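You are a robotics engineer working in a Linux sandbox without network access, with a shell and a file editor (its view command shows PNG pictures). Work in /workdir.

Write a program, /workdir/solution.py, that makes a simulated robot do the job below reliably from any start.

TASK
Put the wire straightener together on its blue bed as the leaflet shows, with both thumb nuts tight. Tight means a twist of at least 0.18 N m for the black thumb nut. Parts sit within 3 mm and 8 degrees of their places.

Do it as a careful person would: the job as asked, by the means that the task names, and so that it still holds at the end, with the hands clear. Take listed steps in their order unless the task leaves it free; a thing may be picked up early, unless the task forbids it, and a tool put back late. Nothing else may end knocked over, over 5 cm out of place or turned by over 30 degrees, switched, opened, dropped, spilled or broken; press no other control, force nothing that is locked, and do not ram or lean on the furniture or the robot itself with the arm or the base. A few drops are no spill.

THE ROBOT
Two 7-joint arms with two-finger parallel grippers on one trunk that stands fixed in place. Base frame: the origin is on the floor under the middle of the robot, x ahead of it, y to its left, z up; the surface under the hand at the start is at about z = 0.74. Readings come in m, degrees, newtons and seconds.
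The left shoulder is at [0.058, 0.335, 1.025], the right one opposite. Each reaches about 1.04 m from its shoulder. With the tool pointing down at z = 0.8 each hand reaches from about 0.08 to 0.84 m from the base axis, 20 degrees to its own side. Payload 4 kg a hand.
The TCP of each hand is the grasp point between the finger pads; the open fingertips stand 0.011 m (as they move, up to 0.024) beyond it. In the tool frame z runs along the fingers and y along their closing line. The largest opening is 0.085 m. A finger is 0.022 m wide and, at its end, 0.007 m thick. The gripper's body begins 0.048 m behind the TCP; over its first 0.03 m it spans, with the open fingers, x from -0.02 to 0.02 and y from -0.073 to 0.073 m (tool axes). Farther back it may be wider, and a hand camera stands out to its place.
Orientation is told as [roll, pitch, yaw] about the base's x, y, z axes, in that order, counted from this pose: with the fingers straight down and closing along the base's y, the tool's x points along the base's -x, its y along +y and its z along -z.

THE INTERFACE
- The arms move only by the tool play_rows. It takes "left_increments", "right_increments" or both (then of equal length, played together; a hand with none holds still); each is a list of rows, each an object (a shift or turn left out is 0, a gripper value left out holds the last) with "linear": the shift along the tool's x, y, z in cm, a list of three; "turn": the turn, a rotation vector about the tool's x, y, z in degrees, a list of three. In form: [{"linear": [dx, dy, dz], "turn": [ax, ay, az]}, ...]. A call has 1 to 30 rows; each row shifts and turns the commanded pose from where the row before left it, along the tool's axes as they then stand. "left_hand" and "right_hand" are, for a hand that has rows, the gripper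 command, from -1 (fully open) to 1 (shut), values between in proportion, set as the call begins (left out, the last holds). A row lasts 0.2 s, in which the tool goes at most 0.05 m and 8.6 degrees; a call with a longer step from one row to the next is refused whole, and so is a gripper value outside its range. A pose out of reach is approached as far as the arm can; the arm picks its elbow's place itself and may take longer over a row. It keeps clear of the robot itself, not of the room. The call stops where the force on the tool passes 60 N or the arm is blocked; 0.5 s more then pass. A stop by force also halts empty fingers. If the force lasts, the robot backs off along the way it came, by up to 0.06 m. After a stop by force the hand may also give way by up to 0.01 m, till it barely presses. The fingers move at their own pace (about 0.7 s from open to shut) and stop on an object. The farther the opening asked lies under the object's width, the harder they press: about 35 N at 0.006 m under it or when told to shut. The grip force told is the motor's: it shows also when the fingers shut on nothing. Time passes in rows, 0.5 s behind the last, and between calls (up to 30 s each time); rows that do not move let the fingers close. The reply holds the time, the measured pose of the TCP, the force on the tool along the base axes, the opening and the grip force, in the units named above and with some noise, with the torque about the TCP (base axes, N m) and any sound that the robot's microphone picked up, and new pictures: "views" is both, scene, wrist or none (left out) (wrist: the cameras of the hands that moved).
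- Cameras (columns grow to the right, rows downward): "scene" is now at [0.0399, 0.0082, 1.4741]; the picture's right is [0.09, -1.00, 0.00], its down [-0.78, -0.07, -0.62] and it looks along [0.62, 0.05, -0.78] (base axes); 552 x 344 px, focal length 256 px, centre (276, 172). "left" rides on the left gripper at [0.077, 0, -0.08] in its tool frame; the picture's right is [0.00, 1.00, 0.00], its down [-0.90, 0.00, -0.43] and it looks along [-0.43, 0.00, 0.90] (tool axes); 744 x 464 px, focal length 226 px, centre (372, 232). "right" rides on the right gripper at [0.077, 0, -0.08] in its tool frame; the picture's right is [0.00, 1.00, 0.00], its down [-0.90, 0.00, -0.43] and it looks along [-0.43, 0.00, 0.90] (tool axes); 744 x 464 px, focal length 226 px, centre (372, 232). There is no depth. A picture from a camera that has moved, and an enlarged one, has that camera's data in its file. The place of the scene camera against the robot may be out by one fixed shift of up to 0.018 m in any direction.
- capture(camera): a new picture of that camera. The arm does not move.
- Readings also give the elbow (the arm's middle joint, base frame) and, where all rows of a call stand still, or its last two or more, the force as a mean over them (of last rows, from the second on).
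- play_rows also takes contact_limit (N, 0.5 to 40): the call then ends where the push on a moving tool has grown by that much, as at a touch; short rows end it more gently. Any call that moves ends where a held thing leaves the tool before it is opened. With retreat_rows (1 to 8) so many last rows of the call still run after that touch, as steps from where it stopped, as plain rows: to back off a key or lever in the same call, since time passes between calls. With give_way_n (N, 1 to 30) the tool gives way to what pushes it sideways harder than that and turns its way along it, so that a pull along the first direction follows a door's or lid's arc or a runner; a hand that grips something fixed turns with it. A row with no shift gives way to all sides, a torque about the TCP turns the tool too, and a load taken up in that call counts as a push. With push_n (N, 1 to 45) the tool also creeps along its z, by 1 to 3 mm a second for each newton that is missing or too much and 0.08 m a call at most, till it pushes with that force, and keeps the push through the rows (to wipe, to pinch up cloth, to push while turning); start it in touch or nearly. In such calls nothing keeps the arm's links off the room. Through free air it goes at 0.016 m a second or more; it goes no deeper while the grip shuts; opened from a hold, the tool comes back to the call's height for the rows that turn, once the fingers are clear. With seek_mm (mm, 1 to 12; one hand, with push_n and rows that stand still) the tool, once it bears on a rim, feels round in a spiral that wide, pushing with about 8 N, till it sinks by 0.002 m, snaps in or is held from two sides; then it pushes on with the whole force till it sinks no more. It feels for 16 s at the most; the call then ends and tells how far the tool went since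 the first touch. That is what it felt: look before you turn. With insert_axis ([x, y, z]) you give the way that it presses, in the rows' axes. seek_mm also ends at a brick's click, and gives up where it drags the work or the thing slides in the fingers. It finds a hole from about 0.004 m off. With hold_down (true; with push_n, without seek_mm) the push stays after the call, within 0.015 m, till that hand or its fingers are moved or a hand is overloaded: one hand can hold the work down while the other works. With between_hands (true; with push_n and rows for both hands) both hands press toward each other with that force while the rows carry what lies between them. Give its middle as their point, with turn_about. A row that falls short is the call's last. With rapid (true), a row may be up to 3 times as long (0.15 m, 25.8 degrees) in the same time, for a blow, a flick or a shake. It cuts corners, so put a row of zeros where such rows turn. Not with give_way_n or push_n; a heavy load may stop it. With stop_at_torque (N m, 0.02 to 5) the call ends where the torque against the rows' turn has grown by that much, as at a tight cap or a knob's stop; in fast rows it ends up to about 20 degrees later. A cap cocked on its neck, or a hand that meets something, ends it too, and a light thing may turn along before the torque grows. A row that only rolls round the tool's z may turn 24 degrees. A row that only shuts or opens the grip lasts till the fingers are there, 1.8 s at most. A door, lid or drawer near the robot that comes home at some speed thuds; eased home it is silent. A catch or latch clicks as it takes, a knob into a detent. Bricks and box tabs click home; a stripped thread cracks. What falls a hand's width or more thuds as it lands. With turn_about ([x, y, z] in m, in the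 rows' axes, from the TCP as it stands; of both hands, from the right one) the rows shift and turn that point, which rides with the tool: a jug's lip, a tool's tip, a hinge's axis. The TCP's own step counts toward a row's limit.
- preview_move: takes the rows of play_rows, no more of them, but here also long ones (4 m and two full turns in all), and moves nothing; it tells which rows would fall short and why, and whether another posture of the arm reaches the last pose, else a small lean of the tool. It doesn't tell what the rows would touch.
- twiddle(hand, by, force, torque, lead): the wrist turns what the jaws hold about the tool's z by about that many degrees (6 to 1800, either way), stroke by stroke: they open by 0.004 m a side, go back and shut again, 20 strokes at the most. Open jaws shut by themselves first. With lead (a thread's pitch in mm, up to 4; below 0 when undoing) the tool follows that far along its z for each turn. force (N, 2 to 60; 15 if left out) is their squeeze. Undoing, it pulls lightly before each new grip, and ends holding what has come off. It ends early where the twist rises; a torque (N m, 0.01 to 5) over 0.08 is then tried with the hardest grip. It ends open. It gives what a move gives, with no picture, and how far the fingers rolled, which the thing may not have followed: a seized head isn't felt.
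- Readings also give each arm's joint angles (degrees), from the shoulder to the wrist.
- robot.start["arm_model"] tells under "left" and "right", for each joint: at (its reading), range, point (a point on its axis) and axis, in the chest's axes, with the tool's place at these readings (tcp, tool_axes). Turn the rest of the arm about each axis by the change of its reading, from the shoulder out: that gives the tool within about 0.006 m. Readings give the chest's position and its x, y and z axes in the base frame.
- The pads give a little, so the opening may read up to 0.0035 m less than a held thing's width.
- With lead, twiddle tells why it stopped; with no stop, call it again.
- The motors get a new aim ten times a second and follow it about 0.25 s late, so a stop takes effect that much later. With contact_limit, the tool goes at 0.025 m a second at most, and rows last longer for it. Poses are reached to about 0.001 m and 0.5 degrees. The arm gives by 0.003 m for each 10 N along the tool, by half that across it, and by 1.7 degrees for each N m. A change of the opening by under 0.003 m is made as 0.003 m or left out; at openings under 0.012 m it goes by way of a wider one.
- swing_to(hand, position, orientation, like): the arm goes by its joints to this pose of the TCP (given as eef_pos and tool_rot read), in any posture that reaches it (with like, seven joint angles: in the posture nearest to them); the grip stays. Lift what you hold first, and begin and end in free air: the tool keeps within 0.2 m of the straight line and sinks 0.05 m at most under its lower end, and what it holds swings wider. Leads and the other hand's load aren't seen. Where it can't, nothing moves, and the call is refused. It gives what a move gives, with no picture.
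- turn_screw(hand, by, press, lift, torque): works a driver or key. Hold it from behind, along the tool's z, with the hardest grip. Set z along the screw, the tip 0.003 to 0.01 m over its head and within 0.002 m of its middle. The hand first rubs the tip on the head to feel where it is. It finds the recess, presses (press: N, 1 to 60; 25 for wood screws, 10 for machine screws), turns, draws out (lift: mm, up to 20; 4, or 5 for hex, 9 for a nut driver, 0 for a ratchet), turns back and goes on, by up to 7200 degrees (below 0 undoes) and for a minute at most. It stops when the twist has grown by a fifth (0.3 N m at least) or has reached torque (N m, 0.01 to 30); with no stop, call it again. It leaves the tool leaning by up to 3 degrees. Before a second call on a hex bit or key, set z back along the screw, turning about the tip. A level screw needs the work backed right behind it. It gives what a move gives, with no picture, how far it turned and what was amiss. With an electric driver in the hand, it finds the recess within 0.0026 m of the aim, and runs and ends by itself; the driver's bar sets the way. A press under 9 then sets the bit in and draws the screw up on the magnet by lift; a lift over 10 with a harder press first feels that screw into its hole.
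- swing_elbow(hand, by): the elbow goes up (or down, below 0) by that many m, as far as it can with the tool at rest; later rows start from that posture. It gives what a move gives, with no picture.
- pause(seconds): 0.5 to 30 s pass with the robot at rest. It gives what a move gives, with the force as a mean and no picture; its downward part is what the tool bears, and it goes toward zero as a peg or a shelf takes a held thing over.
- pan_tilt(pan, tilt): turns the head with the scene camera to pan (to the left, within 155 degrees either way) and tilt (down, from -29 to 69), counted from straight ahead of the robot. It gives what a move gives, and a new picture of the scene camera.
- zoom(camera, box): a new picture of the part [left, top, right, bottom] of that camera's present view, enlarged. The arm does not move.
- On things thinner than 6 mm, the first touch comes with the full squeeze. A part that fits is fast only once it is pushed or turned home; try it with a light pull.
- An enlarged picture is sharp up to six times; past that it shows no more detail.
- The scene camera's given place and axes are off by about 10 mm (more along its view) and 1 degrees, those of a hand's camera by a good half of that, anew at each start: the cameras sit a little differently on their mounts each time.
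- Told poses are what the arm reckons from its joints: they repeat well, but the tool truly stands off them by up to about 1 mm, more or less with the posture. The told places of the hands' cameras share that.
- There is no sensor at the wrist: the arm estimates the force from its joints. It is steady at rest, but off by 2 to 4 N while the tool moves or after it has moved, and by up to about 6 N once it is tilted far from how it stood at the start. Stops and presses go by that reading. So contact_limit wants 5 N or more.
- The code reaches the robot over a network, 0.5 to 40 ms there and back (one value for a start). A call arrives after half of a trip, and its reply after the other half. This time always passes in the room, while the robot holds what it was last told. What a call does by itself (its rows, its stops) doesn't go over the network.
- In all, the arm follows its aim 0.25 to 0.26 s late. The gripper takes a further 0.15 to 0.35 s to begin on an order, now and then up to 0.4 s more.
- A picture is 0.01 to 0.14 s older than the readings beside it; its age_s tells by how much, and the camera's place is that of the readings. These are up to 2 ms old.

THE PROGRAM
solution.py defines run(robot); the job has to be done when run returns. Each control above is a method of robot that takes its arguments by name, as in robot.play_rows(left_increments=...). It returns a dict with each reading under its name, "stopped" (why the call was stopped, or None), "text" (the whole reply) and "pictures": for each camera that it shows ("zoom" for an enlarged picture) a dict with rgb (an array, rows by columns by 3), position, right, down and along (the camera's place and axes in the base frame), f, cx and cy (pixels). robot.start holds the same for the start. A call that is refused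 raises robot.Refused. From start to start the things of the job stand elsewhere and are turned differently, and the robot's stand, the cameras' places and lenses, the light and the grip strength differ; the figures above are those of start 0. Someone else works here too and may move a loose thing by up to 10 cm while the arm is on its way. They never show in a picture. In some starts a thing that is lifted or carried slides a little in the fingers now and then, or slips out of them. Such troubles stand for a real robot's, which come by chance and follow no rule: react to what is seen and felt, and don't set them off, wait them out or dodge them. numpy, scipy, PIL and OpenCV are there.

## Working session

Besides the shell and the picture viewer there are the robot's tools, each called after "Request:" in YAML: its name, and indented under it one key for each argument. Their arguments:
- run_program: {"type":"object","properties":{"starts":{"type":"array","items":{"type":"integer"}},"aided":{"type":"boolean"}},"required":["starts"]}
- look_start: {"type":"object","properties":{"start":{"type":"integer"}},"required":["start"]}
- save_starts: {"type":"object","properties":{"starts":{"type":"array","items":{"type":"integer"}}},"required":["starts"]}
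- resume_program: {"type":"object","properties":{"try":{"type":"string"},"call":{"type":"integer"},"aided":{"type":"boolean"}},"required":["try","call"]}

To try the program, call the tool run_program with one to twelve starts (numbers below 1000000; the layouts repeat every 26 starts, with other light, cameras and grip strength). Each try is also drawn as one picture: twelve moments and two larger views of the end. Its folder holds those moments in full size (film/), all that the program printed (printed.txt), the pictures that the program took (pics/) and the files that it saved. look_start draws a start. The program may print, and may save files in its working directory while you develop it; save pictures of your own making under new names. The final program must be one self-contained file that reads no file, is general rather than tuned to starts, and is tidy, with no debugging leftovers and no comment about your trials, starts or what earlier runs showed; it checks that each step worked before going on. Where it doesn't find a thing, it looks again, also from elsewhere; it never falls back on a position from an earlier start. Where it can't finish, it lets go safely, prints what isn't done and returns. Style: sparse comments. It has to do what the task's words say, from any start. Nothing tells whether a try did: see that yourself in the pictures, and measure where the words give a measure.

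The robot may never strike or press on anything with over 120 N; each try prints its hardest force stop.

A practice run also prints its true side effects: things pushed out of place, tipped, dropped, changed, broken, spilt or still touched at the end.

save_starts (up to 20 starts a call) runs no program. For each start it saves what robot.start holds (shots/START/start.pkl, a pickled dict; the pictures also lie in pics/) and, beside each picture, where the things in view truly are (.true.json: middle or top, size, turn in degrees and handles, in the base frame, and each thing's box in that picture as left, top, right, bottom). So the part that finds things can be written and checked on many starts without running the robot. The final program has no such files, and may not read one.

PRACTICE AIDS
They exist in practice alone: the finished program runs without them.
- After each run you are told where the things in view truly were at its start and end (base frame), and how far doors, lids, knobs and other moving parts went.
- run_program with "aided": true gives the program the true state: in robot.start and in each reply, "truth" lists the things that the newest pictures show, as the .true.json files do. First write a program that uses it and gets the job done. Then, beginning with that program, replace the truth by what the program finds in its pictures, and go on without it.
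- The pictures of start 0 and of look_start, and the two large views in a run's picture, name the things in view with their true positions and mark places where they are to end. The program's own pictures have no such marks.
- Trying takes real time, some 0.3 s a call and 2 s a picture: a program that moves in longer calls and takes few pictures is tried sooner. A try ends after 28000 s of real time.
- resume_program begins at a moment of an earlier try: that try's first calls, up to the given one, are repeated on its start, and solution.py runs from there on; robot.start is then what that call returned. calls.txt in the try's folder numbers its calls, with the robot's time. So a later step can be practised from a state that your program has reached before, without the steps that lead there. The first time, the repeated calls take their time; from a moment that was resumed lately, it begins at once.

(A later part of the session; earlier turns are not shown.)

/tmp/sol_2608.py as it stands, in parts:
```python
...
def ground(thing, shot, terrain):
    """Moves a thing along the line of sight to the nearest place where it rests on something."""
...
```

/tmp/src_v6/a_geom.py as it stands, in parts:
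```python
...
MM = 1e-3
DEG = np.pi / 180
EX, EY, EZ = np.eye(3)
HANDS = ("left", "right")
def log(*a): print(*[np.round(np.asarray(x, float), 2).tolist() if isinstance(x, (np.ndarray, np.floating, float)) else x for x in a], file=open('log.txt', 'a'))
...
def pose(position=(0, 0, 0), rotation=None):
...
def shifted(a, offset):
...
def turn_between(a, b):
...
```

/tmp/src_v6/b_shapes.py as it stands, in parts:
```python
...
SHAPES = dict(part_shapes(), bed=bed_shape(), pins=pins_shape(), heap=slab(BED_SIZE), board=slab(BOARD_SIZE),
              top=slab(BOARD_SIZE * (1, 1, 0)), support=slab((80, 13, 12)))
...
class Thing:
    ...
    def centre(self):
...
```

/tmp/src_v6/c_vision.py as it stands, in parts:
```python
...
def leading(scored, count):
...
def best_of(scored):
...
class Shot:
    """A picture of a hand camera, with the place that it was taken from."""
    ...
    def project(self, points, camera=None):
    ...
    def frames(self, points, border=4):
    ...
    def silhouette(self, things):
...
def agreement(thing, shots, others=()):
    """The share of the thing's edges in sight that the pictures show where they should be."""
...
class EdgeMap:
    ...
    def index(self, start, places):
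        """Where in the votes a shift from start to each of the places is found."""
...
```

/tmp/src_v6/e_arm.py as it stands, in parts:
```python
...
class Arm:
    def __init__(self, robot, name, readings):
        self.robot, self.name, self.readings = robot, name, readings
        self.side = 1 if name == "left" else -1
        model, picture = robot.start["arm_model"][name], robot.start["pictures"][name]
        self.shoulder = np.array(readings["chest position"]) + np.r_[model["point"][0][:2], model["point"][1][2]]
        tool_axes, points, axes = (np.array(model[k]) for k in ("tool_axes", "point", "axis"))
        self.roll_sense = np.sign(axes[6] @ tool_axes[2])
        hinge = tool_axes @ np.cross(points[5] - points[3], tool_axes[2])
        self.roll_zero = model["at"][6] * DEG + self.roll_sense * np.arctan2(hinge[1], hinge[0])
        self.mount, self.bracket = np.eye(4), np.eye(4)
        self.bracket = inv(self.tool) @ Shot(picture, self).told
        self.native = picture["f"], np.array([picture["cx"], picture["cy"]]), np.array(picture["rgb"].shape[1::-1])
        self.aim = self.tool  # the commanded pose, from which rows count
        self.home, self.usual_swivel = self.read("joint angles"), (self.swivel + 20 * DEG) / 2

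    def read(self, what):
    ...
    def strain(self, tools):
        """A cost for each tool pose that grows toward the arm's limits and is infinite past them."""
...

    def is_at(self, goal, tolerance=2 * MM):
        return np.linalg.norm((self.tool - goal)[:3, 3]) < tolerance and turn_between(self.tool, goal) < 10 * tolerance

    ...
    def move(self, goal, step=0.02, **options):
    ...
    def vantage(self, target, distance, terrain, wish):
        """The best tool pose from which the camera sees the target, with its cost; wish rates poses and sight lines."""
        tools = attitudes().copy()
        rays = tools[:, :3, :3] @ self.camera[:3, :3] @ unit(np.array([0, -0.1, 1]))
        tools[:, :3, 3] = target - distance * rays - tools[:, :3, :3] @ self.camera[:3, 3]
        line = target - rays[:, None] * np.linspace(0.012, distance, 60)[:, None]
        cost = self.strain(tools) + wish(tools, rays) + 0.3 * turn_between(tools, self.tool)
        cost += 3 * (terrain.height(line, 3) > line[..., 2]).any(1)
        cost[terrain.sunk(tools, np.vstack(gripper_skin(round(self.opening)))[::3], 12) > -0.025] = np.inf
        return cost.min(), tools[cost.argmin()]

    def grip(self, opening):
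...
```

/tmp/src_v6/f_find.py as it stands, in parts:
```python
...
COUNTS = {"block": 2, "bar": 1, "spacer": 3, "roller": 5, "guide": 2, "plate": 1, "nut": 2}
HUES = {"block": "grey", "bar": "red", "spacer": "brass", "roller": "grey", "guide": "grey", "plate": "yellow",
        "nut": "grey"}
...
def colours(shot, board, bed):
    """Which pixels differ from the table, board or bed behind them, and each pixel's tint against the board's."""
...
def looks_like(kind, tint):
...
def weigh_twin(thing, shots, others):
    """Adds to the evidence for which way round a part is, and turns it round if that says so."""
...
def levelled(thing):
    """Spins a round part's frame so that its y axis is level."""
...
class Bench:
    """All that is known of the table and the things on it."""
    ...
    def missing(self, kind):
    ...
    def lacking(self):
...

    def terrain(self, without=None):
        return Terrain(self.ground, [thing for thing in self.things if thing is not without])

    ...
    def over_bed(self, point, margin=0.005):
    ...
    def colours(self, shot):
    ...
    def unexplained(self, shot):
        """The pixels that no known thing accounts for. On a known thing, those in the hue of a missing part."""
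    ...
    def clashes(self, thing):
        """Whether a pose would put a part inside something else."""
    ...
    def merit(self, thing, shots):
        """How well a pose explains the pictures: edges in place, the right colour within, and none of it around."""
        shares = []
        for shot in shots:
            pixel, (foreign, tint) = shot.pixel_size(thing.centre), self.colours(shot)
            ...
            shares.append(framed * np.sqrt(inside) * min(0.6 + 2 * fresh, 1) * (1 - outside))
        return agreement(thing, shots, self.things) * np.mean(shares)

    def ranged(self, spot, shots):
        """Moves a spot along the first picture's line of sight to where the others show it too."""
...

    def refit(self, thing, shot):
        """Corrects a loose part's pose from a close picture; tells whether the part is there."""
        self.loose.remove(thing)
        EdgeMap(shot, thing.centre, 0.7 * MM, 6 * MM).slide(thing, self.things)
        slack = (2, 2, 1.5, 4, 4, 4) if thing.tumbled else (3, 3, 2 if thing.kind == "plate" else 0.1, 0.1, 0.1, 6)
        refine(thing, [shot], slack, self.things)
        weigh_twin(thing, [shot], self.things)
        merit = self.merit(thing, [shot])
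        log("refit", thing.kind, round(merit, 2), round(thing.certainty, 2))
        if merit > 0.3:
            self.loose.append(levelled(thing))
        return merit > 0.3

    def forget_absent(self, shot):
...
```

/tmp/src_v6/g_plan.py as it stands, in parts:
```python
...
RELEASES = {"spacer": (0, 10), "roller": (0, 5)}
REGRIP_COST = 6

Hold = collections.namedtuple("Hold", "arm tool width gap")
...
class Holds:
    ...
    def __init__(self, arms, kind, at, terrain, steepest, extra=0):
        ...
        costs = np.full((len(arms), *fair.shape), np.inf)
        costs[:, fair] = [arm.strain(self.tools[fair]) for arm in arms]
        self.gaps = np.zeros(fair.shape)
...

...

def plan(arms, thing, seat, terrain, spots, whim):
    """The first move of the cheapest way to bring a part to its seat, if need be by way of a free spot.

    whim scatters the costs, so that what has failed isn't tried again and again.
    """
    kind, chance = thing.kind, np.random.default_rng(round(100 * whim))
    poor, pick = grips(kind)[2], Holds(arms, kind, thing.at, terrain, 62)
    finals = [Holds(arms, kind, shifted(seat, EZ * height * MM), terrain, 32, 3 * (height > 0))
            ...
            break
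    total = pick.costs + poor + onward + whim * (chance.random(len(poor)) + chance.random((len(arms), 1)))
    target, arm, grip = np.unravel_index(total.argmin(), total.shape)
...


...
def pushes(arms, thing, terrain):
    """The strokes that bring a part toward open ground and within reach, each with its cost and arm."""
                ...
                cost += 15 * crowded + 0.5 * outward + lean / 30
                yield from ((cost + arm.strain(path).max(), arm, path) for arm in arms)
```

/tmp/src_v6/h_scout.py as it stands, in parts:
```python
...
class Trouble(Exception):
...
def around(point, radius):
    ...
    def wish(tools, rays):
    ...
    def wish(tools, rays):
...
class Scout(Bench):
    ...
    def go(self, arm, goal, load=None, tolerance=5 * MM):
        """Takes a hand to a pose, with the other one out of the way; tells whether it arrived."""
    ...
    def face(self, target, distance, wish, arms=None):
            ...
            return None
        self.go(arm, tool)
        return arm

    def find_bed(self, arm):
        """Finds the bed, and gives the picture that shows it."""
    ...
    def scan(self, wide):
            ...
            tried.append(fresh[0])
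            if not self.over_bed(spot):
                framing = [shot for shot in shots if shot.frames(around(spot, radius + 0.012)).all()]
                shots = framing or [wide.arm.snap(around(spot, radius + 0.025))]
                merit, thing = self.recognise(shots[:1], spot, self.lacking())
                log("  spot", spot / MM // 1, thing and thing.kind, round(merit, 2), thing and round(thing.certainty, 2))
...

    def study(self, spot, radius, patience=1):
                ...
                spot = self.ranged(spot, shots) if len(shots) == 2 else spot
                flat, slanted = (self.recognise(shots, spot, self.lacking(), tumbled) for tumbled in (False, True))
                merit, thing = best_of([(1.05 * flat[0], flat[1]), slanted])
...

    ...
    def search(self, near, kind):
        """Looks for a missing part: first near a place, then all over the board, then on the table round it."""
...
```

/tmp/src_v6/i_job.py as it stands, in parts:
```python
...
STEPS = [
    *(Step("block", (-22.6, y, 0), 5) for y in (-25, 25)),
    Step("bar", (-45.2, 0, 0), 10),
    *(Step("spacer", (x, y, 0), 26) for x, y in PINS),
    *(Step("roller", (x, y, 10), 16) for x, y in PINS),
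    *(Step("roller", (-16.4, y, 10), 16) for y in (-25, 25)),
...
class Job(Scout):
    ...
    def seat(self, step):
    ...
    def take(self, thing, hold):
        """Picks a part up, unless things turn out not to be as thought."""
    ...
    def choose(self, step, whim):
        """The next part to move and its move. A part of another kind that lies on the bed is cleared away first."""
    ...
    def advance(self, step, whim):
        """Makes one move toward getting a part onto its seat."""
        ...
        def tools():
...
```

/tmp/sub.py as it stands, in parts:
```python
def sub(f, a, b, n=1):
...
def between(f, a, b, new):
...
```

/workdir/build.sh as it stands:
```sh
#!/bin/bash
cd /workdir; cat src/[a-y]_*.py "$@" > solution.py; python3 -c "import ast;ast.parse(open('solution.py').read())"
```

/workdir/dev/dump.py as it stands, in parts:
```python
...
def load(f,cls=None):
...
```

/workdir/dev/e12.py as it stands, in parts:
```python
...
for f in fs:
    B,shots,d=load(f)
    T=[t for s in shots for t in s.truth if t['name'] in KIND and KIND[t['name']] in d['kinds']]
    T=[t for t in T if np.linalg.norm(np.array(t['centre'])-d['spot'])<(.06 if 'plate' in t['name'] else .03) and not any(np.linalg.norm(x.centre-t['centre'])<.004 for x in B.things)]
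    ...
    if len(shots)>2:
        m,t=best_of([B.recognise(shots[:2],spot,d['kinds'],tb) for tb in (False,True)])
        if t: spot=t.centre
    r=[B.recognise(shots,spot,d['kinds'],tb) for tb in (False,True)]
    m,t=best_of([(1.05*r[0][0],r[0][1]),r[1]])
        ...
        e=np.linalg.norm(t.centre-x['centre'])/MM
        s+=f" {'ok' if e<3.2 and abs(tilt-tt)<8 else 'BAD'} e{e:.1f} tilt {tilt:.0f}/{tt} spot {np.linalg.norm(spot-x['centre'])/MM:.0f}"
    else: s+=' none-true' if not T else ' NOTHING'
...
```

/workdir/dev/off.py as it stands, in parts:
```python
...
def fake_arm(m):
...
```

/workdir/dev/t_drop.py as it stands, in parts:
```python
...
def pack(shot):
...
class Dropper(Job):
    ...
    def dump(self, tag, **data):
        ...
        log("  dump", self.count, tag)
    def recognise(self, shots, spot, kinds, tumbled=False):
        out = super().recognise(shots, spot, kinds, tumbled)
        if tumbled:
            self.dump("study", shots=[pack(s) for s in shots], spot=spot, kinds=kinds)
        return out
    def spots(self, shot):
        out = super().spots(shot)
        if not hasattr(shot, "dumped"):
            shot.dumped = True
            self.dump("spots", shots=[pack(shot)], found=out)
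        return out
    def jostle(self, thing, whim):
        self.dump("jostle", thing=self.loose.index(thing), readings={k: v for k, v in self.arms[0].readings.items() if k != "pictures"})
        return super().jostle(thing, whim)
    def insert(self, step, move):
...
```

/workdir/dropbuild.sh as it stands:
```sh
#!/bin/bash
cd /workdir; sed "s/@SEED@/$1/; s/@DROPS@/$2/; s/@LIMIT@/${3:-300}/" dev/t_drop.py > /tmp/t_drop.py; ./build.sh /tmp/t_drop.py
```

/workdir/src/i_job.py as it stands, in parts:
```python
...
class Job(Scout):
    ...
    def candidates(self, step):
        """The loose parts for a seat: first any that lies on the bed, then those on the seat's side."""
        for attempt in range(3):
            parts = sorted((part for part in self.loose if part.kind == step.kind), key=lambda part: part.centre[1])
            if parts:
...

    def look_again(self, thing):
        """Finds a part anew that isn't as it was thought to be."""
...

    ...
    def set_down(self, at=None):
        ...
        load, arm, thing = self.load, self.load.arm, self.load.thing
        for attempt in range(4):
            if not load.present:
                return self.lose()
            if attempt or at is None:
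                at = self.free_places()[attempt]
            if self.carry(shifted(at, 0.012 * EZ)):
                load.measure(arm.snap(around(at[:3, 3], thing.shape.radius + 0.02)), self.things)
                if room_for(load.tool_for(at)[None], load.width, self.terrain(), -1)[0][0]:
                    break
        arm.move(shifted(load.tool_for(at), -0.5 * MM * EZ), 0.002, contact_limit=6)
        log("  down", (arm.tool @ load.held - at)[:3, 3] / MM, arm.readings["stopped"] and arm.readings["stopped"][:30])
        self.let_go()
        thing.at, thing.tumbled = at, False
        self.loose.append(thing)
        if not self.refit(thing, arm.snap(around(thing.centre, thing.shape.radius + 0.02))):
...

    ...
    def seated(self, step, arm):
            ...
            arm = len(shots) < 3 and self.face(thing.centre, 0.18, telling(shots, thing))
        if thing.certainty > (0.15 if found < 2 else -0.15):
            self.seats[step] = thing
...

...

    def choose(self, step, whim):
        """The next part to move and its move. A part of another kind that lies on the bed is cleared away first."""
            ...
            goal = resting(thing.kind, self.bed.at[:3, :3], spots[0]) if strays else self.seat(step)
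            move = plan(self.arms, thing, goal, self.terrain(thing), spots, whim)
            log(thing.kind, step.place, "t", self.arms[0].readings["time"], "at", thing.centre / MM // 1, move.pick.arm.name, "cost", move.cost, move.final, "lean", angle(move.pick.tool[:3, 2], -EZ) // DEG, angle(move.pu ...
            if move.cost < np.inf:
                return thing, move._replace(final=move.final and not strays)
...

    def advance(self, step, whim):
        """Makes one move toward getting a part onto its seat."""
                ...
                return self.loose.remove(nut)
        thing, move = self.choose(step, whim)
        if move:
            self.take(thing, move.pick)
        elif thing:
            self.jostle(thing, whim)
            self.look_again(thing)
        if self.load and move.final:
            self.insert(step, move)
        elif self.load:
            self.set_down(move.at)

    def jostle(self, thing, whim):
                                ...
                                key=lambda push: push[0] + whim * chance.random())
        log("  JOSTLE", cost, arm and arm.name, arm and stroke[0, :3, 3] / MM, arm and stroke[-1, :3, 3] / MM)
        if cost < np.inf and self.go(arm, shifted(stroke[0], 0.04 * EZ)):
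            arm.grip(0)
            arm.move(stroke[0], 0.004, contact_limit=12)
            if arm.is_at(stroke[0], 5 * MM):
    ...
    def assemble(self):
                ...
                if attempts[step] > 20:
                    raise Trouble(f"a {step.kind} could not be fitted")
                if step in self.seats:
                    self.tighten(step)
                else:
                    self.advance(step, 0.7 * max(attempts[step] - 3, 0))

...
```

View /tmp/m1.png

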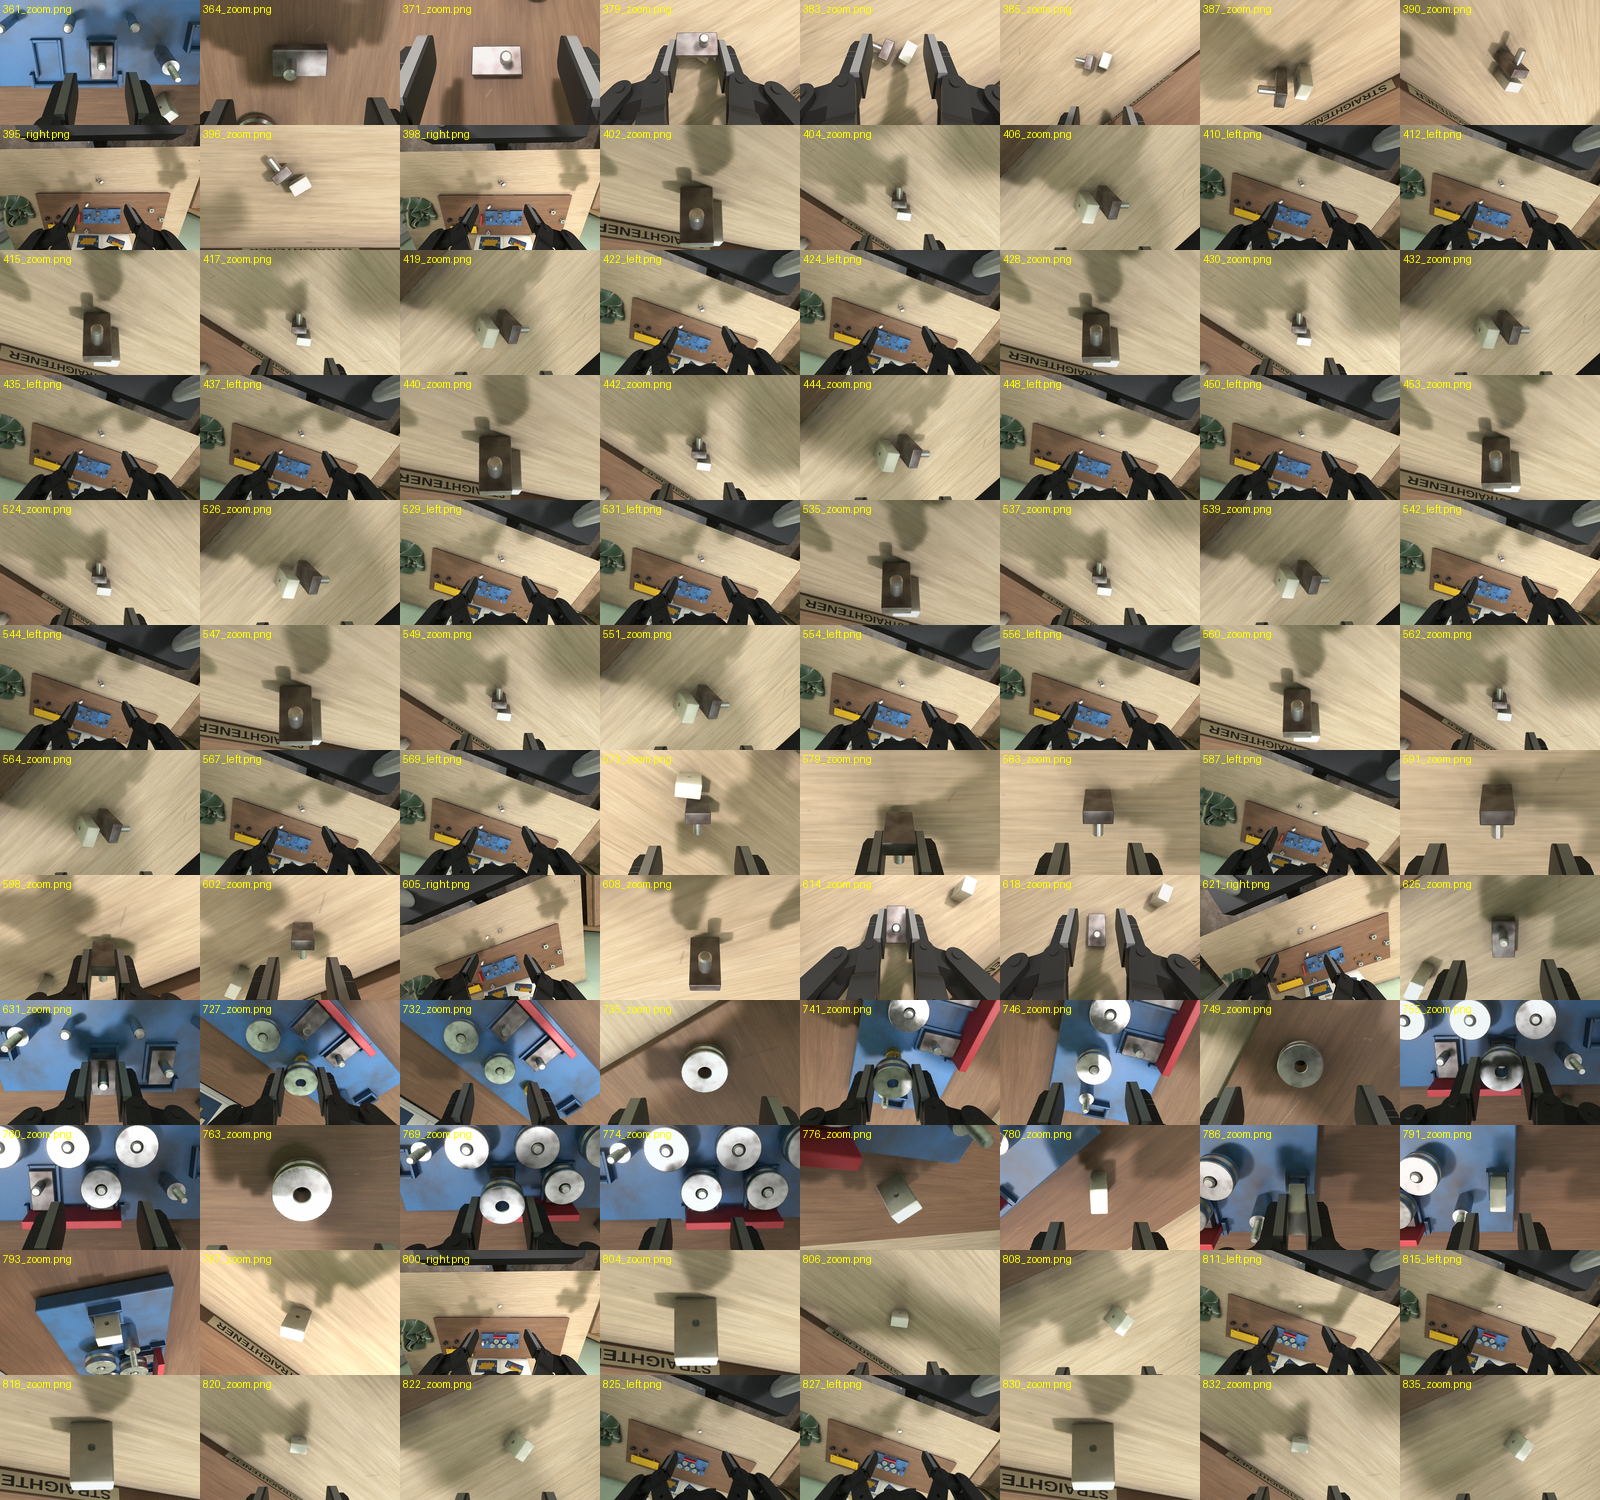

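```bash
cd /workdir; cat runs/030_start14/pics/402_zoom.json; cat > dev/pics.py <<'E'
"""shots from a run's pics folder, with mounts from a dev run on the same start"""
from dump import *
import json
class Run:
    def __init__(s,run,dev):
        s.run=run; d=pickle.load(open(sorted(glob.glob(dev+'/d*_spots.pk'))[2],'rb')); g=np.load(dev+'/ground.npz')
        s.B=Bench(); s.B.bed=Thing('bed',d['bed']); s.B.board=Thing('board',d['board']); s.B.ground=g['ground']
        s.arms={h:dict(hand=h,mount=g['mounts'][i],bracket=d['shots'][0]['bracket']) for i,h in enumerate(HANDS)}
    def shot(s,n,hand,opening=85):
        f=glob.glob(f'{s.run}/pics/{n:03d}_*.png')[0]; j=json.load(open(f[:-3]+'json'))
        arm=fake_arm(s.arms[hand]); arm.opening=opening
        return Shot(dict(j,rgb=cv2.imread(f)[...,::-1].copy(),**{k:np.array(j[k]) for k in ('right','down','along','position')}),arm)
E
cat > /tmp/r1.py <<'E'
from pics import *
R=Run('runs/030_start14','runs/031_start14'); B=R.B
for ns,ref,kind,op in (((417,419),428,'block',46),((820,822),830,'guide',46)):
    shots=[R.shot(n,'left',op) for n in ns]
    spot=min(B.spots(shots[0]),key=lambda e:np.linalg.norm(shots[0].project(e[0])-shots[0].size/2))[0]; spot=B.ranged(spot,shots)
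    for k in ('block','guide','nut','roller'):
        m,t=B.recognise(shots,spot,[k],False); print(k,round(m,2),t and (t.centre/MM).round(),t and round(t.certainty,2),t and round(agreement(t,shots),2))
    m,t=B.recognise(shots,spot,[kind],False)
    s=R.shot(ref,'left',op); B.loose=[t]; print('refit',B.refit(t,s),'merit',B.merit(t,[s]),'edges',agreement(t,[s])); B.loose=[]
E
cd /workdir && /tmp/py /tmp/r1.py; rm -f log.txt
```

```text
{"position": [0.3043, -0.0908, 0.8096], "right": [-0.6138, 0.7894, -0.0017], "down": [0.1869, 0.1475, 0.9713], "along": [0.7669, 0.5959, -0.2381], "f": 877.8, "cx": 364.2, "cy": 435.4, "age_s": 0.025}block 0.61 [404. -13. 757.] 0.57 0.78
guide 0.51 [422.  11. 754.] 0.26 0.67
nut 0.22 [412. -10. 752.] 0.15 0.35
roller 0.21 [407. -13. 755.] 1.0 0.35
refit True merit 0.23556827245950693 edges 0.8784301583983178
block 0.3 [413.   5. 757.] 0.06 0.38
guide 0.55 [422.  10. 754.] 0.54 0.68
nut 0.0 None None None
roller 0.16 [422.   7. 755.] 1.0 0.22
refit False merit 0.221601438219505 edges 0.7866129489357193
```

```bash
cd /workdir; python3 - <<'E'
exec(open('/tmp/sub.py').read())
# rivals, pin evidence, edge fallback
sub('src/f_find.py','''    def terrain(self, without=None):''','''    def suspects(self):
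        """The missing kinds of part, and those that could be mistaken for them."""
        return [kind for kind in COUNTS if any(HUES[kind] == HUES[other] for other in self.lacking())]

    def terrain(self, without=None):''')
sub('src/f_find.py','''        return agreement(thing, shots, self.things) * np.mean(shares)
''','''        pinless = thing.kind == "block" and thing.certainty < 0.2
        return agreement(thing, shots, self.things) * np.mean(shares) * (0.6 if pinless else 1)
''')
between('src/f_find.py','''    def recognise(self''','''    def refit(self''','''    def recognise(self, shots, spot, kinds, tumbled=False):
        """The part that best explains a spot in the pictures, with its merit."""
        first, rated = shots[0], []
        close = first.silhouette([Thing("roller", pose(spot - SHAPES["roller"].middle))]) > 0
        tints = self.colours(first)[1][close & self.unexplained(first)]
        for kind in kinds:
            if looks_like(kind, tints).sum() > 0.25 * len(tints) + 20:
                found = (self.plate_fits if kind == "plate" else self.fits)(kind, shots, spot, tumbled)
                for thing in [thing for _, thing in leading(found, 30) if not self.clashes(thing)][:6]:
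                    weigh_twin(thing, shots, self.things)
                    rated.append((self.merit(thing, shots) - 0.1 * (self.missing(kind) <= 0), levelled(thing)))
        return best_of(rated)

''')
sub('src/f_find.py','''        merit = self.merit(thing, [shot])
        log("refit", thing.kind, round(merit, 2), round(thing.certainty, 2))
        if merit > 0.3:
            self.loose.append(levelled(thing))
        return merit > 0.3
''','''        log("refit", thing.kind, round(self.merit(thing, [shot]), 2), round(thing.certainty, 2), round(agreement(thing, [shot], self.things), 2))
        if self.merit(thing, [shot]) > 0.33 or agreement(thing, [shot], self.things) > 0.65:
            self.loose.append(levelled(thing))
        return thing in self.loose
''')
sub('src/h_scout.py','''            if not self.over_bed(spot):
''','''            if not self.over_bed(spot) and wide.frames(around(spot, 0.7 * radius)).all():
''')
sub('src/h_scout.py','self.recognise(shots[:1], spot, self.lacking())','self.recognise(shots[:1], spot, self.suspects())')
sub('src/h_scout.py','self.recognise(shots, spot, self.lacking(), tumbled)','self.recognise(shots, spot, self.suspects(), tumbled)')
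# wariness
sub('src/e_arm.py','''        self.aim = self.tool  # the commanded pose, from which rows count
''','''        self.aim = self.tool  # the commanded pose, from which rows count
        self.tried = []  # the poses at which the present step has been tried
''')
sub('src/e_arm.py','''    def is_at(self, goal''','''    def wariness(self, tools):
        """A cost for tool poses like those that have been tried before, so that a failure isn't repeated."""
        alike = 0
        for old in self.tried:
            apart = np.linalg.norm((tools - old)[:, :3, 3], axis=1)
            alike += np.exp(-(turn_between(tools, old) / (25 * DEG)) ** 2 - (apart / 0.05) ** 2)
        return alike ** 2

    def is_at(self, goal''')
sub('src/e_arm.py','cost = self.strain(tools) + wish(tools, rays) +','cost = self.strain(tools) + self.wariness(tools) + wish(tools, rays) +')
sub('src/g_plan.py','costs[:, fair] = [arm.strain(self.tools[fair]) for arm in arms]','costs[:, fair] = [arm.strain(self.tools[fair]) + arm.wariness(self.tools[fair]) for arm in arms]')
sub('src/g_plan.py','''def plan(arms, thing, seat, terrain, spots, whim):
    """The first move of the cheapest way to bring a part to its seat, if need be by way of a free spot.

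    whim scatters the costs, so that what has failed isn't tried again and again.
    """
    kind, chance = thing.kind, np.random.default_rng(round(100 * whim))
''','''def plan(arms, thing, seat, terrain, spots):
    """The first move of the cheapest way to bring a part to its seat, if need be by way of a free spot."""
    kind = thing.kind
''')
sub('src/g_plan.py','total = pick.costs + poor + onward + whim * (chance.random(len(poor)) + chance.random((len(arms), 1)))','total = pick.costs + poor + onward')
sub('src/g_plan.py','REGRIP_COST = 6\n','REGRIP_COST, HOPELESS = 6, 70\n')
sub('src/g_plan.py','yield from ((cost + arm.strain(path).max(), arm, path) for arm in arms)','yield from ((cost + (arm.strain(path) + arm.wariness(path)).max(), arm, path) for arm in arms)')
sub('src/h_scout.py','''        self.go(arm, tool)
        return arm
''','''        self.go(arm, tool)
        arm.tried.append(tool)
        return arm
''')
sub('src/i_job.py','def choose(self, step, whim):','def choose(self, step):')
sub('src/i_job.py','self.terrain(thing), spots, whim)','self.terrain(thing), spots)')
sub('src/i_job.py','            if move.cost < np.inf:','            if move.cost < HOPELESS:')
sub('src/i_job.py','def advance(self, step, whim):','def advance(self, step):')
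sub('src/i_job.py','''        thing, move = self.choose(step, whim)
        if move:
            self.take(thing, move.pick)
        elif thing:
            self.jostle(thing, whim)
''','''        thing, move = self.choose(step)
        if move:
            move.pick.arm.tried.append(move.pick.tool)
            self.take(thing, move.pick)
        elif thing:
            self.jostle(thing)
''')
sub('src/i_job.py','''        if self.load and move.final:
            self.insert''','''        if self.load and move.final:
            move.put.arm.tried.append(move.put.tool)
            self.insert''')
between('src/i_job.py','''    def jostle(self, thing, whim):''','''        log("  JOSTLE"''','''    def jostle(self, thing):
        """Pushes a part that no grip can get at a little way."""
        options = pushes(self.arms, thing, self.terrain(thing))
        cost, arm, stroke = min(options, key=lambda push: push[0], default=(np.inf, None, None))
''')
sub('src/i_job.py','''self.go(arm, shifted(stroke[0], 0.04 * EZ)):
            arm.grip(0)''','''self.go(arm, shifted(stroke[0], 0.04 * EZ)):
            arm.tried.append(stroke[2])
            arm.grip(0)''')
sub('src/i_job.py','''                    raise Trouble(f"a {step.kind} could not be fitted")
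''','''                    raise Trouble(f"a {step.kind} could not be fitted")
                if attempts[step] == 1:
                    for arm in self.arms:
                        arm.tried.clear()
''')
sub('src/i_job.py','self.advance(step, 0.7 * max(attempts[step] - 3, 0))','self.advance(step)')
between('src/i_job.py','''        for attempt in range(3):
            parts = sorted''','''    def look_again''','''        for attempt in range(4):
            if any(part.kind == step.kind for part in self.loose):
                break
            if attempt % 2:
                self.loose = []
            self.search(self.bed.centre, step.kind)
        parts = sorted((part for part in self.loose if part.kind == step.kind), key=lambda part: part.centre[1])
        if not parts:
            raise Trouble(f"no {step.kind} is to be found")
        rank = sum(other.kind == step.kind and other not in self.seats
                   and self.seat(other)[1, 3] < self.seat(step)[1, 3] for other in STEPS)
        return sorted(parts, key=lambda part: (not self.over_bed(part.centre), abs(parts.index(part) - rank)))

''')
sub('src/i_job.py','''        if thing.certainty > (0.15 if found < 2 else -0.15):''','''        if thing.certainty > (0.15 if found < 2 or step.kind == "block" else -0.15):''')
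s=open('dev/t_drop.py').read()
s=s.replace('def jostle(self, thing, whim):','def jostle(self, thing):').replace('super().jostle(thing, whim)','super().jostle(thing)')
s=s.replace('''        if tumbled:
            self.dump("study"''','''        if len(shots) == 1:
            self.dump("scan", shots=[pack(s) for s in shots], spot=spot, kinds=kinds)
        if tumbled:
            self.dump("study"''')
s=s.replace('''    def spots(self, shot):''','''    def refit(self, thing, shot):
        self.dump("refit", shots=[pack(shot)], thing=self.loose.index(thing))
        return super().refit(thing, shot)
    def spots(self, shot):''')
open('dev/t_drop.py','w').write(s)
E
grep -n whim src/*.py dev/t_resume.py; /tmp/py /tmp/r1.py; rm -f log.txt
```

```text
block 0.61 [404. -13. 758.] 0.51 0.78
guide 0.51 [422.  11. 754.] 0.26 0.67
nut 0.22 [412. -10. 752.] 0.15 0.35
roller 0.21 [407. -13. 755.] 1.0 0.35
refit True merit 0.23612363777734252 edges 0.8807953309750002
block 0.18 [412.   4. 757.] 0.02 0.4
guide 0.55 [422.  10. 754.] 0.54 0.68
nut 0.0 None None None
roller 0.16 [422.   7. 755.] 1.0 0.22
refit True merit 0.1601432353557698 edges 0.7866129489357193
```

```bash
cd /workdir; ls runs/*/d*_study.pk | awk -F/ '{print $2}' | uniq -c | tr '\n' ' '; sed -i "s/B.recognise(shots\[:2\],spot,d\['kinds'\],tb)/B.recognise(shots[:2],spot,K,tb)/; s/B.recognise(shots,spot,d\['kinds'\],tb)/B.recognise(shots,spot,K,tb)/; s/^    B,shots,d=load(f)/    B,shots,d=load(f); K=[k for k in COUNTS if any(HUES[k]==HUES[o] for o in d['kinds'])]\n    if not all(s.truth for s in shots): continue/; s/KIND\[t\['name'\]\] in d\['kinds'\]/KIND[t['name']] in K/; s/'ok' if e<3.2/'ok' if KIND[x['name']]==t.kind and e<3.2/" dev/e12.py; cd /tmp; (OMP_NUM_THREADS=1 OPENBLAS_NUM_THREADS=1 timeout 560 /tmp/py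 /workdir/dev/e12.py 0/2 '031_*' '02[4-9]_*' > /tmp/o0.txt 2>&1 &  OMP_NUM_THREADS=1 OPENBLAS_NUM_THREADS=1 timeout 560 /tmp/py /workdir/dev/e12.py 1/2 '031_*' '02[4-9]_*' > /tmp/o1.txt 2>&1; wait); sort /tmp/o0.txt /tmp/o1.txt
```

```text
    101 023_start1     105 023_start2      39 024_start11       2 024_start3       6 024_start4       3 024_start6      20 025_start11      33 026_start11       7 027_start11      21 028_start1      13 028_start10       1 028_start2       4 028_start7      24 028_start8       1 028_start9       1 029_start1       1 029_start8      16 031_start14 024_start11/d005 n2 0.15 0.66 block 24s ok e1.3 tilt 50/50 spot 9
024_start11/d006 n3 0.14 0.65 block 57s ok e1.2 tilt 50/50 spot 1
024_start11/d011 n2 0.19 0.52 roller 27s ok e1.3 tilt 48/48 spot 16
024_start11/d012 n3 0.20 0.47 roller 71s ok e1.1 tilt 48/48 spot 1
024_start11/d015 n2 0.02 0.03 block 22s none-true
024_start11/d029 n2 0.15 0.70 block 24s ok e0.6 tilt 50/50 spot 8
024_start11/d030 n3 0.12 0.65 block 56s ok e0.7 tilt 50/50 spot 1
024_start11/d051 n2 0.14 0.68 block 22s ok e0.5 tilt 50/50 spot 9
024_start11/d052 n3 0.12 0.67 block 53s ok e0.4 tilt 50/50 spot 1
024_start11/d054 n2 0.15 0.74 block 21s ok e1.0 tilt 141/143 spot 5
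024_start11/d056 n2 0.38 0.39 roller 33s ok e0.9 tilt 90/90 spot 11
024_start11/d057 n3 0.39 0.39 roller 69s ok e0.9 tilt 90/90 spot 1
024_start11/d060 n2 0.47 0.81 plate 3s ok e1.4 tilt 17/18 spot 13
024_start11/d072 n2 0.31 0.87 plate 3s ok e1.1 tilt 17/18 spot 8
024_start11/d084 n2 0.34 0.86 plate 3s ok e1.0 tilt 17/18 spot 9
024_start11/d096 n2 0.31 0.83 plate 3s ok e1.1 tilt 17/18 spot 10
024_start11/d108 n2 0.32 0.86 plate 3s ok e0.9 tilt 17/18 spot 10
024_start3/d006 n2 0.42 0.50 guide 27s ok e1.3 tilt 1/0 spot 9
024_start3/d007 n3 0.46 0.47 guide 66s ok e2.0 tilt 0/0 spot 1
024_start4/d011 n2 0.10 0.27 spacer 3s BAD e0.5 tilt 80/90 spot 5
024_start4/d012 n3 0.27 0.45 spacer 8s ok e2.5 tilt 88/90 spot 0
024_start6/d006 n2 0.31 0.51 nut 27s ok e1.4 tilt 57/53 spot 15
024_start6/d007 n3 0.32 0.48 nut 59s ok e1.4 tilt 55/53 spot 1
024_start6/d010 n2 0.28 0.70 guide 30s ok e1.3 tilt 50/51 spot 1
025_start11/d012 n2 0.74 0.74 plate 3s ok e0.7 tilt 0/0 spot 8
025_start11/d024 n2 0.74 0.74 plate 3s ok e0.7 tilt 0/0 spot 8
025_start11/d036 n2 0.74 0.74 plate 3s ok e0.8 tilt 0/0 spot 8
025_start11/d048 n2 0.74 0.82 plate 4s ok e0.7 tilt 1/0 spot 8
025_start11/d060 n2 0.73 0.73 plate 3s ok e1.0 tilt 0/0 spot 8
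026_start11/d012 n2 0.33 0.59 nut 26s ok e1.5 tilt 1/0 spot 11
026_start11/d016 n2 0.04 0.06 nut 7s BAD e45.7 tilt 137/0 spot 28
026_start11/d039 n2 0.09 0.18 nut 7s BAD e42.1 tilt 74/180 spot 24
026_start11/d042 n2 0.03 0.12 nut 7s BAD e16.9 tilt 131/180 spot 19
026_start11/d043 n3 0.06 0.09 nut 61s BAD e21.2 tilt 51/0 spot 15
026_start11/d045 n2 0.09 0.07 nut 6s BAD e45.2 tilt 90/0 spot 19
026_start11/d048 n3 0.07 0.11 nut 55s BAD e22.7 tilt 65/0 spot 42
026_start11/d051 n3 0.13 0.12 nut 58s BAD e49.0 tilt 90/0 spot 42
026_start11/d060 n2 0.04 0.06 nut 30s none-true
026_start11/d070 n2 0.12 0.12 nut 5s BAD e30.2 tilt 90/0 spot 24
026_start11/d074 n3 0.08 0.12 nut 14s BAD e41.7 tilt 125/0 spot 34
026_start11/d096 n2 0.09 0.18 nut 6s BAD e42.3 tilt 72/180 spot 25
026_start11/d099 n2 0.05 0.06 nut 5s BAD e20.2 tilt 26/180 spot 24
026_start11/d101 n2 0.08 0.00 nut 5s BAD e31.0 tilt 90/0 spot 19
026_start11/d104 n3 0.11 0.13 nut 41s BAD e36.1 tilt 105/0 spot 37
026_start11/d106 n2 0.13 0.19 nut 5s BAD e31.9 tilt 79/0 spot 19
028_start1/d032 n2 0.90 0.91 plate 2s ok e0.9 tilt 0/0 spot 22
028_start1/d068 n2 0.40 0.62 plate 2s ok e2.1 tilt 20/26 spot 27
028_start1/d076 n2 0.00 0.00 None 2s NOTHING
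```

```bash
cd /tmp; (OMP_NUM_THREADS=1 OPENBLAS_NUM_THREADS=1 timeout 200 /tmp/py /workdir/dev/e12.py 0/3 '031_*'  > /tmp/o0.txt 2>&1 &  OMP_NUM_THREADS=1 OPENBLAS_NUM_THREADS=1 timeout 200 /tmp/py /workdir/dev/e12.py 0/1 '029_*' '028_start[279]' > /tmp/o1.txt 2>&1; wait); sort /tmp/o0.txt /tmp/o1.txt; cd /workdir; ./dropbuild.sh 1 "()" 260
```

```text
028_start9/d029 n2 0.61 0.71 nut 30s ok e0.9 tilt 0/0 spot 8
029_start1/d020 n2 0.68 0.72 guide 29s ok e1.3 tilt 1/0 spot 5
031_start14/d007 n2 0.61 0.63 guide 32s ok e0.6 tilt 90/90 spot 2
031_start14/d011 n3 0.63 0.63 guide 67s ok e0.5 tilt 90/90 spot 0
031_start14/d016 n2 0.54 0.56 guide 25s ok e0.4 tilt 90/90 spot 2
031_start14/d020 n3 0.53 0.56 guide 59s ok e0.4 tilt 90/90 spot 1
```

Request:
run_program:
  starts: [14,17,18,19]

```text
start 14: the program ran to its end; ended at 1253 s after 413 calls; force stops 0; side effects: none; picture: runs/032_start14/film.png
truly, at the start (base frame, m): slide block middle [0.592, 0.218, 0.771], turned 21.0 degrees; white wire guide middle [0.535, -0.248, 0.773], turned -97.0 degrees; slide block middle [0.579, 0.275, 0.771], turned -90.0 degrees; white wire guide middle [0.566, -0.084, 0.773], turned 51.0 degrees; brass spacer middle [0.728, 0.212, 0.763], turned 157.0 degrees; brass spacer middle [0.732, 0.314, 0.763], turned 50.0 degrees; brass spacer middle [0.72, 0.265, 0.763], turned -124.0 degrees; grooved roller middle [0.786, -0.103, 0.765], turned 156.0 degrees; grooved roller middle [0.683, 0.419, 0.765], turned 22.0 degrees; grooved roller middle [0.778, 0.357, 0.765], turned -57.0 degrees; grooved roller middle [0.775, 0.235, 0.765], turned -90.0 degrees; grooved roller middle [0.612, 0.34, 0.765], turned -165.0 degrees; red setting bar middle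 [0.67, -0.144, 0.771], turned 173.0 degrees; yellow keeper plate middle [0.75, -0.28, 0.773], turned -90.0 degrees; black thumb nut middle [0.667, -0.296, 0.766], turned 122.0 degrees; black thumb nut middle [0.679, -0.377, 0.766], turned -17.0 degrees
truly, at the end (base frame, m): slide block middle [0.632, -0.014, 0.788], turned -90.0 degrees; white wire guide middle [0.655, -0.1, 0.79], turned -91.0 degrees; slide block middle [0.632, 0.036, 0.788], turned -90.0 degrees; white wire guide middle [0.655, 0.121, 0.79], turned 90.0 degrees; brass spacer middle [0.672, -0.039, 0.78], turned -83.0 degrees; brass spacer middle [0.672, 0.06, 0.78], turned -115.0 degrees; brass spacer middle [0.672, 0.01, 0.78], turned -4.0 degrees; grooved roller middle [0.672, -0.039, 0.792], turned 68.0 degrees; grooved roller middle [0.672, 0.06, 0.792], turned 0.0 degrees; grooved roller middle [0.638, 0.036, 0.792], turned -57.0 degrees; grooved roller middle [0.639, -0.014, 0.792], turned -28.0 degrees; grooved roller middle [0.672, 0.01, 0.792], turned 154.0 degrees; red setting bar middle [0.609, 0.01, 0.788], turned -90.0 degrees; yellow keeper plate middle [0.656, 0.01, 0.804], turned -90.0 degrees; black thumb nut middle [0.672, 0.091, 0.815], turned 158.0 degrees; black thumb nut middle [0.638, -0.071, 0.815], turned -70.0 degrees

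start 17: the program ran to its end; ended at 1163 s after 390 calls; force stops 0; side effects: none; picture: runs/032_start17/film.png
truly, at the start (base frame, m): slide block middle [0.579, 0.198, 0.771], turned -127.0 degrees; white wire guide middle [0.571, -0.149, 0.773], turned -60.0 degrees; slide block middle [0.567, -0.022, 0.771], turned -143.0 degrees; white wire guide middle [0.543, -0.244, 0.773], turned -179.0 degrees; brass spacer middle [0.807, 0.029, 0.763], turned -36.0 degrees; brass spacer middle [0.801, 0.299, 0.763], turned 163.0 degrees; brass spacer middle [0.624, 0.322, 0.763], turned 151.0 degrees; grooved roller middle [0.755, -0.007, 0.765], turned 107.0 degrees; grooved roller middle [0.716, 0.397, 0.765], turned 121.0 degrees; grooved roller middle [0.729, 0.303, 0.765], turned 176.0 degrees; grooved roller middle [0.707, 0.25, 0.765], turned -103.0 degrees; grooved roller middle [0.623, 0.39, 0.765], turned 51.0 degrees; red setting bar middle [0.742, 0.075, 0.771], turned 68.0 degrees; yellow keeper plate middle [0.75, -0.28, 0.773], turned -90.0 degrees; black thumb nut middle [0.648, -0.42, 0.766], turned -110.0 degrees; black thumb nut middle [0.675, -0.235, 0.766], turned -72.0 degrees
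truly, at the end (base frame, m): slide block middle [0.632, 0.036, 0.788], turned -90.0 degrees; white wire guide middle [0.655, 0.121, 0.79], turned -90.0 degrees; slide block middle [0.632, -0.015, 0.788], turned -91.0 degrees; brass spacer middle [0.672, -0.04, 0.78], turned -126.0 degrees; brass spacer middle [0.672, 0.011, 0.78], turned 157.0 degrees; brass spacer middle [0.672, 0.06, 0.78], turned 69.0 degrees; grooved roller middle [0.672, -0.04, 0.792], turned -165.0 degrees; grooved roller middle [0.672, 0.06, 0.792], turned -77.0 degrees; grooved roller middle [0.672, 0.01, 0.792], turned 69.0 degrees; grooved roller middle [0.638, -0.014, 0.792], turned -59.0 degrees; grooved roller middle [0.638, 0.036, 0.792], turned 127.0 degrees; red setting bar middle [0.609, 0.011, 0.788], turned 90.0 degrees; yellow keeper plate middle [0.656, 0.01, 0.804], turned -90.0 degrees; black thumb nut middle [0.638, -0.071, 0.815], turned -143.0 degrees; black thumb nut middle [0.672, 0.091, 0.815], turned -154.0 degrees; green cloth middle [0.643, -0.612, 0.759], its own corners [[0.741, -0.692, 0.741], [0.651, -0.553, 0.744], [0.685, -0.521, 0.758], [0.511, -0.714, 0.741]], 31% lying open

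start 18: the program ran to its end; ended at 2214 s after 661 calls; force stops 0; side effects: none; picture: runs/032_start18/film.png
truly, at the start (base frame, m): slide block middle [0.577, 0.199, 0.771], turned 16.0 degrees; white wire guide middle [0.552, -0.183, 0.773], turned 176.0 degrees; slide block middle [0.575, 0.341, 0.771], turned 19.0 degrees; white wire guide middle [0.566, -0.057, 0.773], turned -146.0 degrees; brass spacer middle [0.784, 0.156, 0.763], turned -62.0 degrees; brass spacer middle [0.621, 0.177, 0.763], turned 119.0 degrees; brass spacer middle [0.657, 0.375, 0.763], turned -116.0 degrees; grooved roller middle [0.748, 0.045, 0.765], turned -83.0 degrees; grooved roller middle [0.74, 0.419, 0.765], turned 62.0 degrees; grooved roller middle [0.706, 0.289, 0.765], turned -131.0 degrees; grooved roller middle [0.647, 0.271, 0.765], turned -115.0 degrees; grooved roller middle [0.626, 0.22, 0.765], turned 85.0 degrees; red setting bar middle [0.765, -0.155, 0.771], turned -175.0 degrees; yellow keeper plate middle [0.75, -0.28, 0.773], turned -90.0 degrees; black thumb nut middle [0.675, -0.272, 0.766], turned -71.0 degrees; black thumb nut middle [0.638, -0.483, 0.748], turned 70.0 degrees
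truly, at the end (base frame, m): slide block middle [0.632, 0.035, 0.788], turned -90.0 degrees; white wire guide middle [0.655, 0.12, 0.79], turned -90.0 degrees; grooved roller middle [0.639, 0.036, 0.792], turned -24.0 degrees; red setting bar middle [0.61, 0.01, 0.788], turned -90.0 degrees; yellow keeper plate middle [0.656, 0.009, 0.804], turned -90.0 degrees; black thumb nut middle [0.638, -0.071, 0.815], turned -90.0 degrees; black thumb nut middle [0.638, -0.483, 0.748], turned 70.0 degrees; green cloth middle [0.642, -0.612, 0.759], its own corners [[0.74, -0.693, 0.741], [0.651, -0.553, 0.744], [0.683, -0.522, 0.757], [0.51, -0.714, 0.741]], 31% lying open
Stopped: too many pictures

start 19: the program ran to its end; ended at 1149 s after 387 calls; force stops 0; side effects: none; picture: runs/032_start19/film.png
truly, at the start (base frame, m): slide block middle [0.511, 0.05, 0.771], turned -39.0 degrees; white wire guide middle [0.524, -0.022, 0.773], turned 149.0 degrees; slide block middle [0.529, 0.395, 0.771], turned -61.0 degrees; white wire guide middle [0.51, -0.377, 0.773], turned 108.0 degrees; brass spacer middle [0.69, 0.249, 0.763], turned -14.0 degrees; brass spacer middle [0.742, 0.401, 0.763], turned -19.0 degrees; brass spacer middle [0.71, 0.438, 0.763], turned 139.0 degrees; grooved roller middle [0.705, 0.102, 0.765], turned 138.0 degrees; grooved roller middle [0.558, 0.447, 0.765], turned -157.0 degrees; grooved roller middle [0.645, 0.477, 0.765], turned -45.0 degrees; grooved roller middle [0.551, 0.246, 0.765], turned 105.0 degrees; grooved roller middle [0.608, 0.375, 0.765], turned -70.0 degrees; red setting bar middle [0.6, -0.13, 0.771], turned -90.0 degrees; yellow keeper plate middle [0.7, -0.23, 0.773], turned -90.0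 degrees; black thumb nut middle [0.612, -0.377, 0.766], turned 78.0 degrees; black thumb nut middle [0.555, -0.369, 0.766], turned 61.0 degrees
truly, at the end (base frame, m): slide block middle [0.582, 0.035, 0.788], turned -90.0 degrees; white wire guide middle [0.605, 0.17, 0.79], turned 90.0 degrees; slide block middle [0.582, 0.085, 0.788], turned -90.0 degrees; brass spacer middle [0.622, 0.01, 0.78], turned 18.0 degrees; brass spacer middle [0.622, 0.06, 0.78], turned -50.0 degrees; brass spacer middle [0.622, 0.11, 0.78], turned 155.0 degrees; grooved roller middle [0.622, 0.01, 0.792], turned 33.0 degrees; grooved roller middle [0.589, 0.085, 0.792], turned -113.0 degrees; grooved roller middle [0.622, 0.11, 0.792], turned -72.0 degrees; grooved roller middle [0.588, 0.035, 0.792], turned 177.0 degrees; grooved roller middle [0.622, 0.06, 0.792], turned -80.0 degrees; red setting bar middle [0.559, 0.06, 0.788], turned -90.0 degrees; yellow keeper plate middle [0.606, 0.061, 0.804], turned 90.0 degrees; black thumb nut middle [0.588, -0.021, 0.815], turned 143.0 degrees; black thumb nut middle [0.622, 0.141, 0.815], turned -19.0 degrees; green cloth middle [0.592, -0.562, 0.759], its own corners [[0.69, -0.643, 0.741], [0.601, -0.503, 0.744], [0.635, -0.471, 0.758], [0.46, -0.664, 0.741]], 31% lying open
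```

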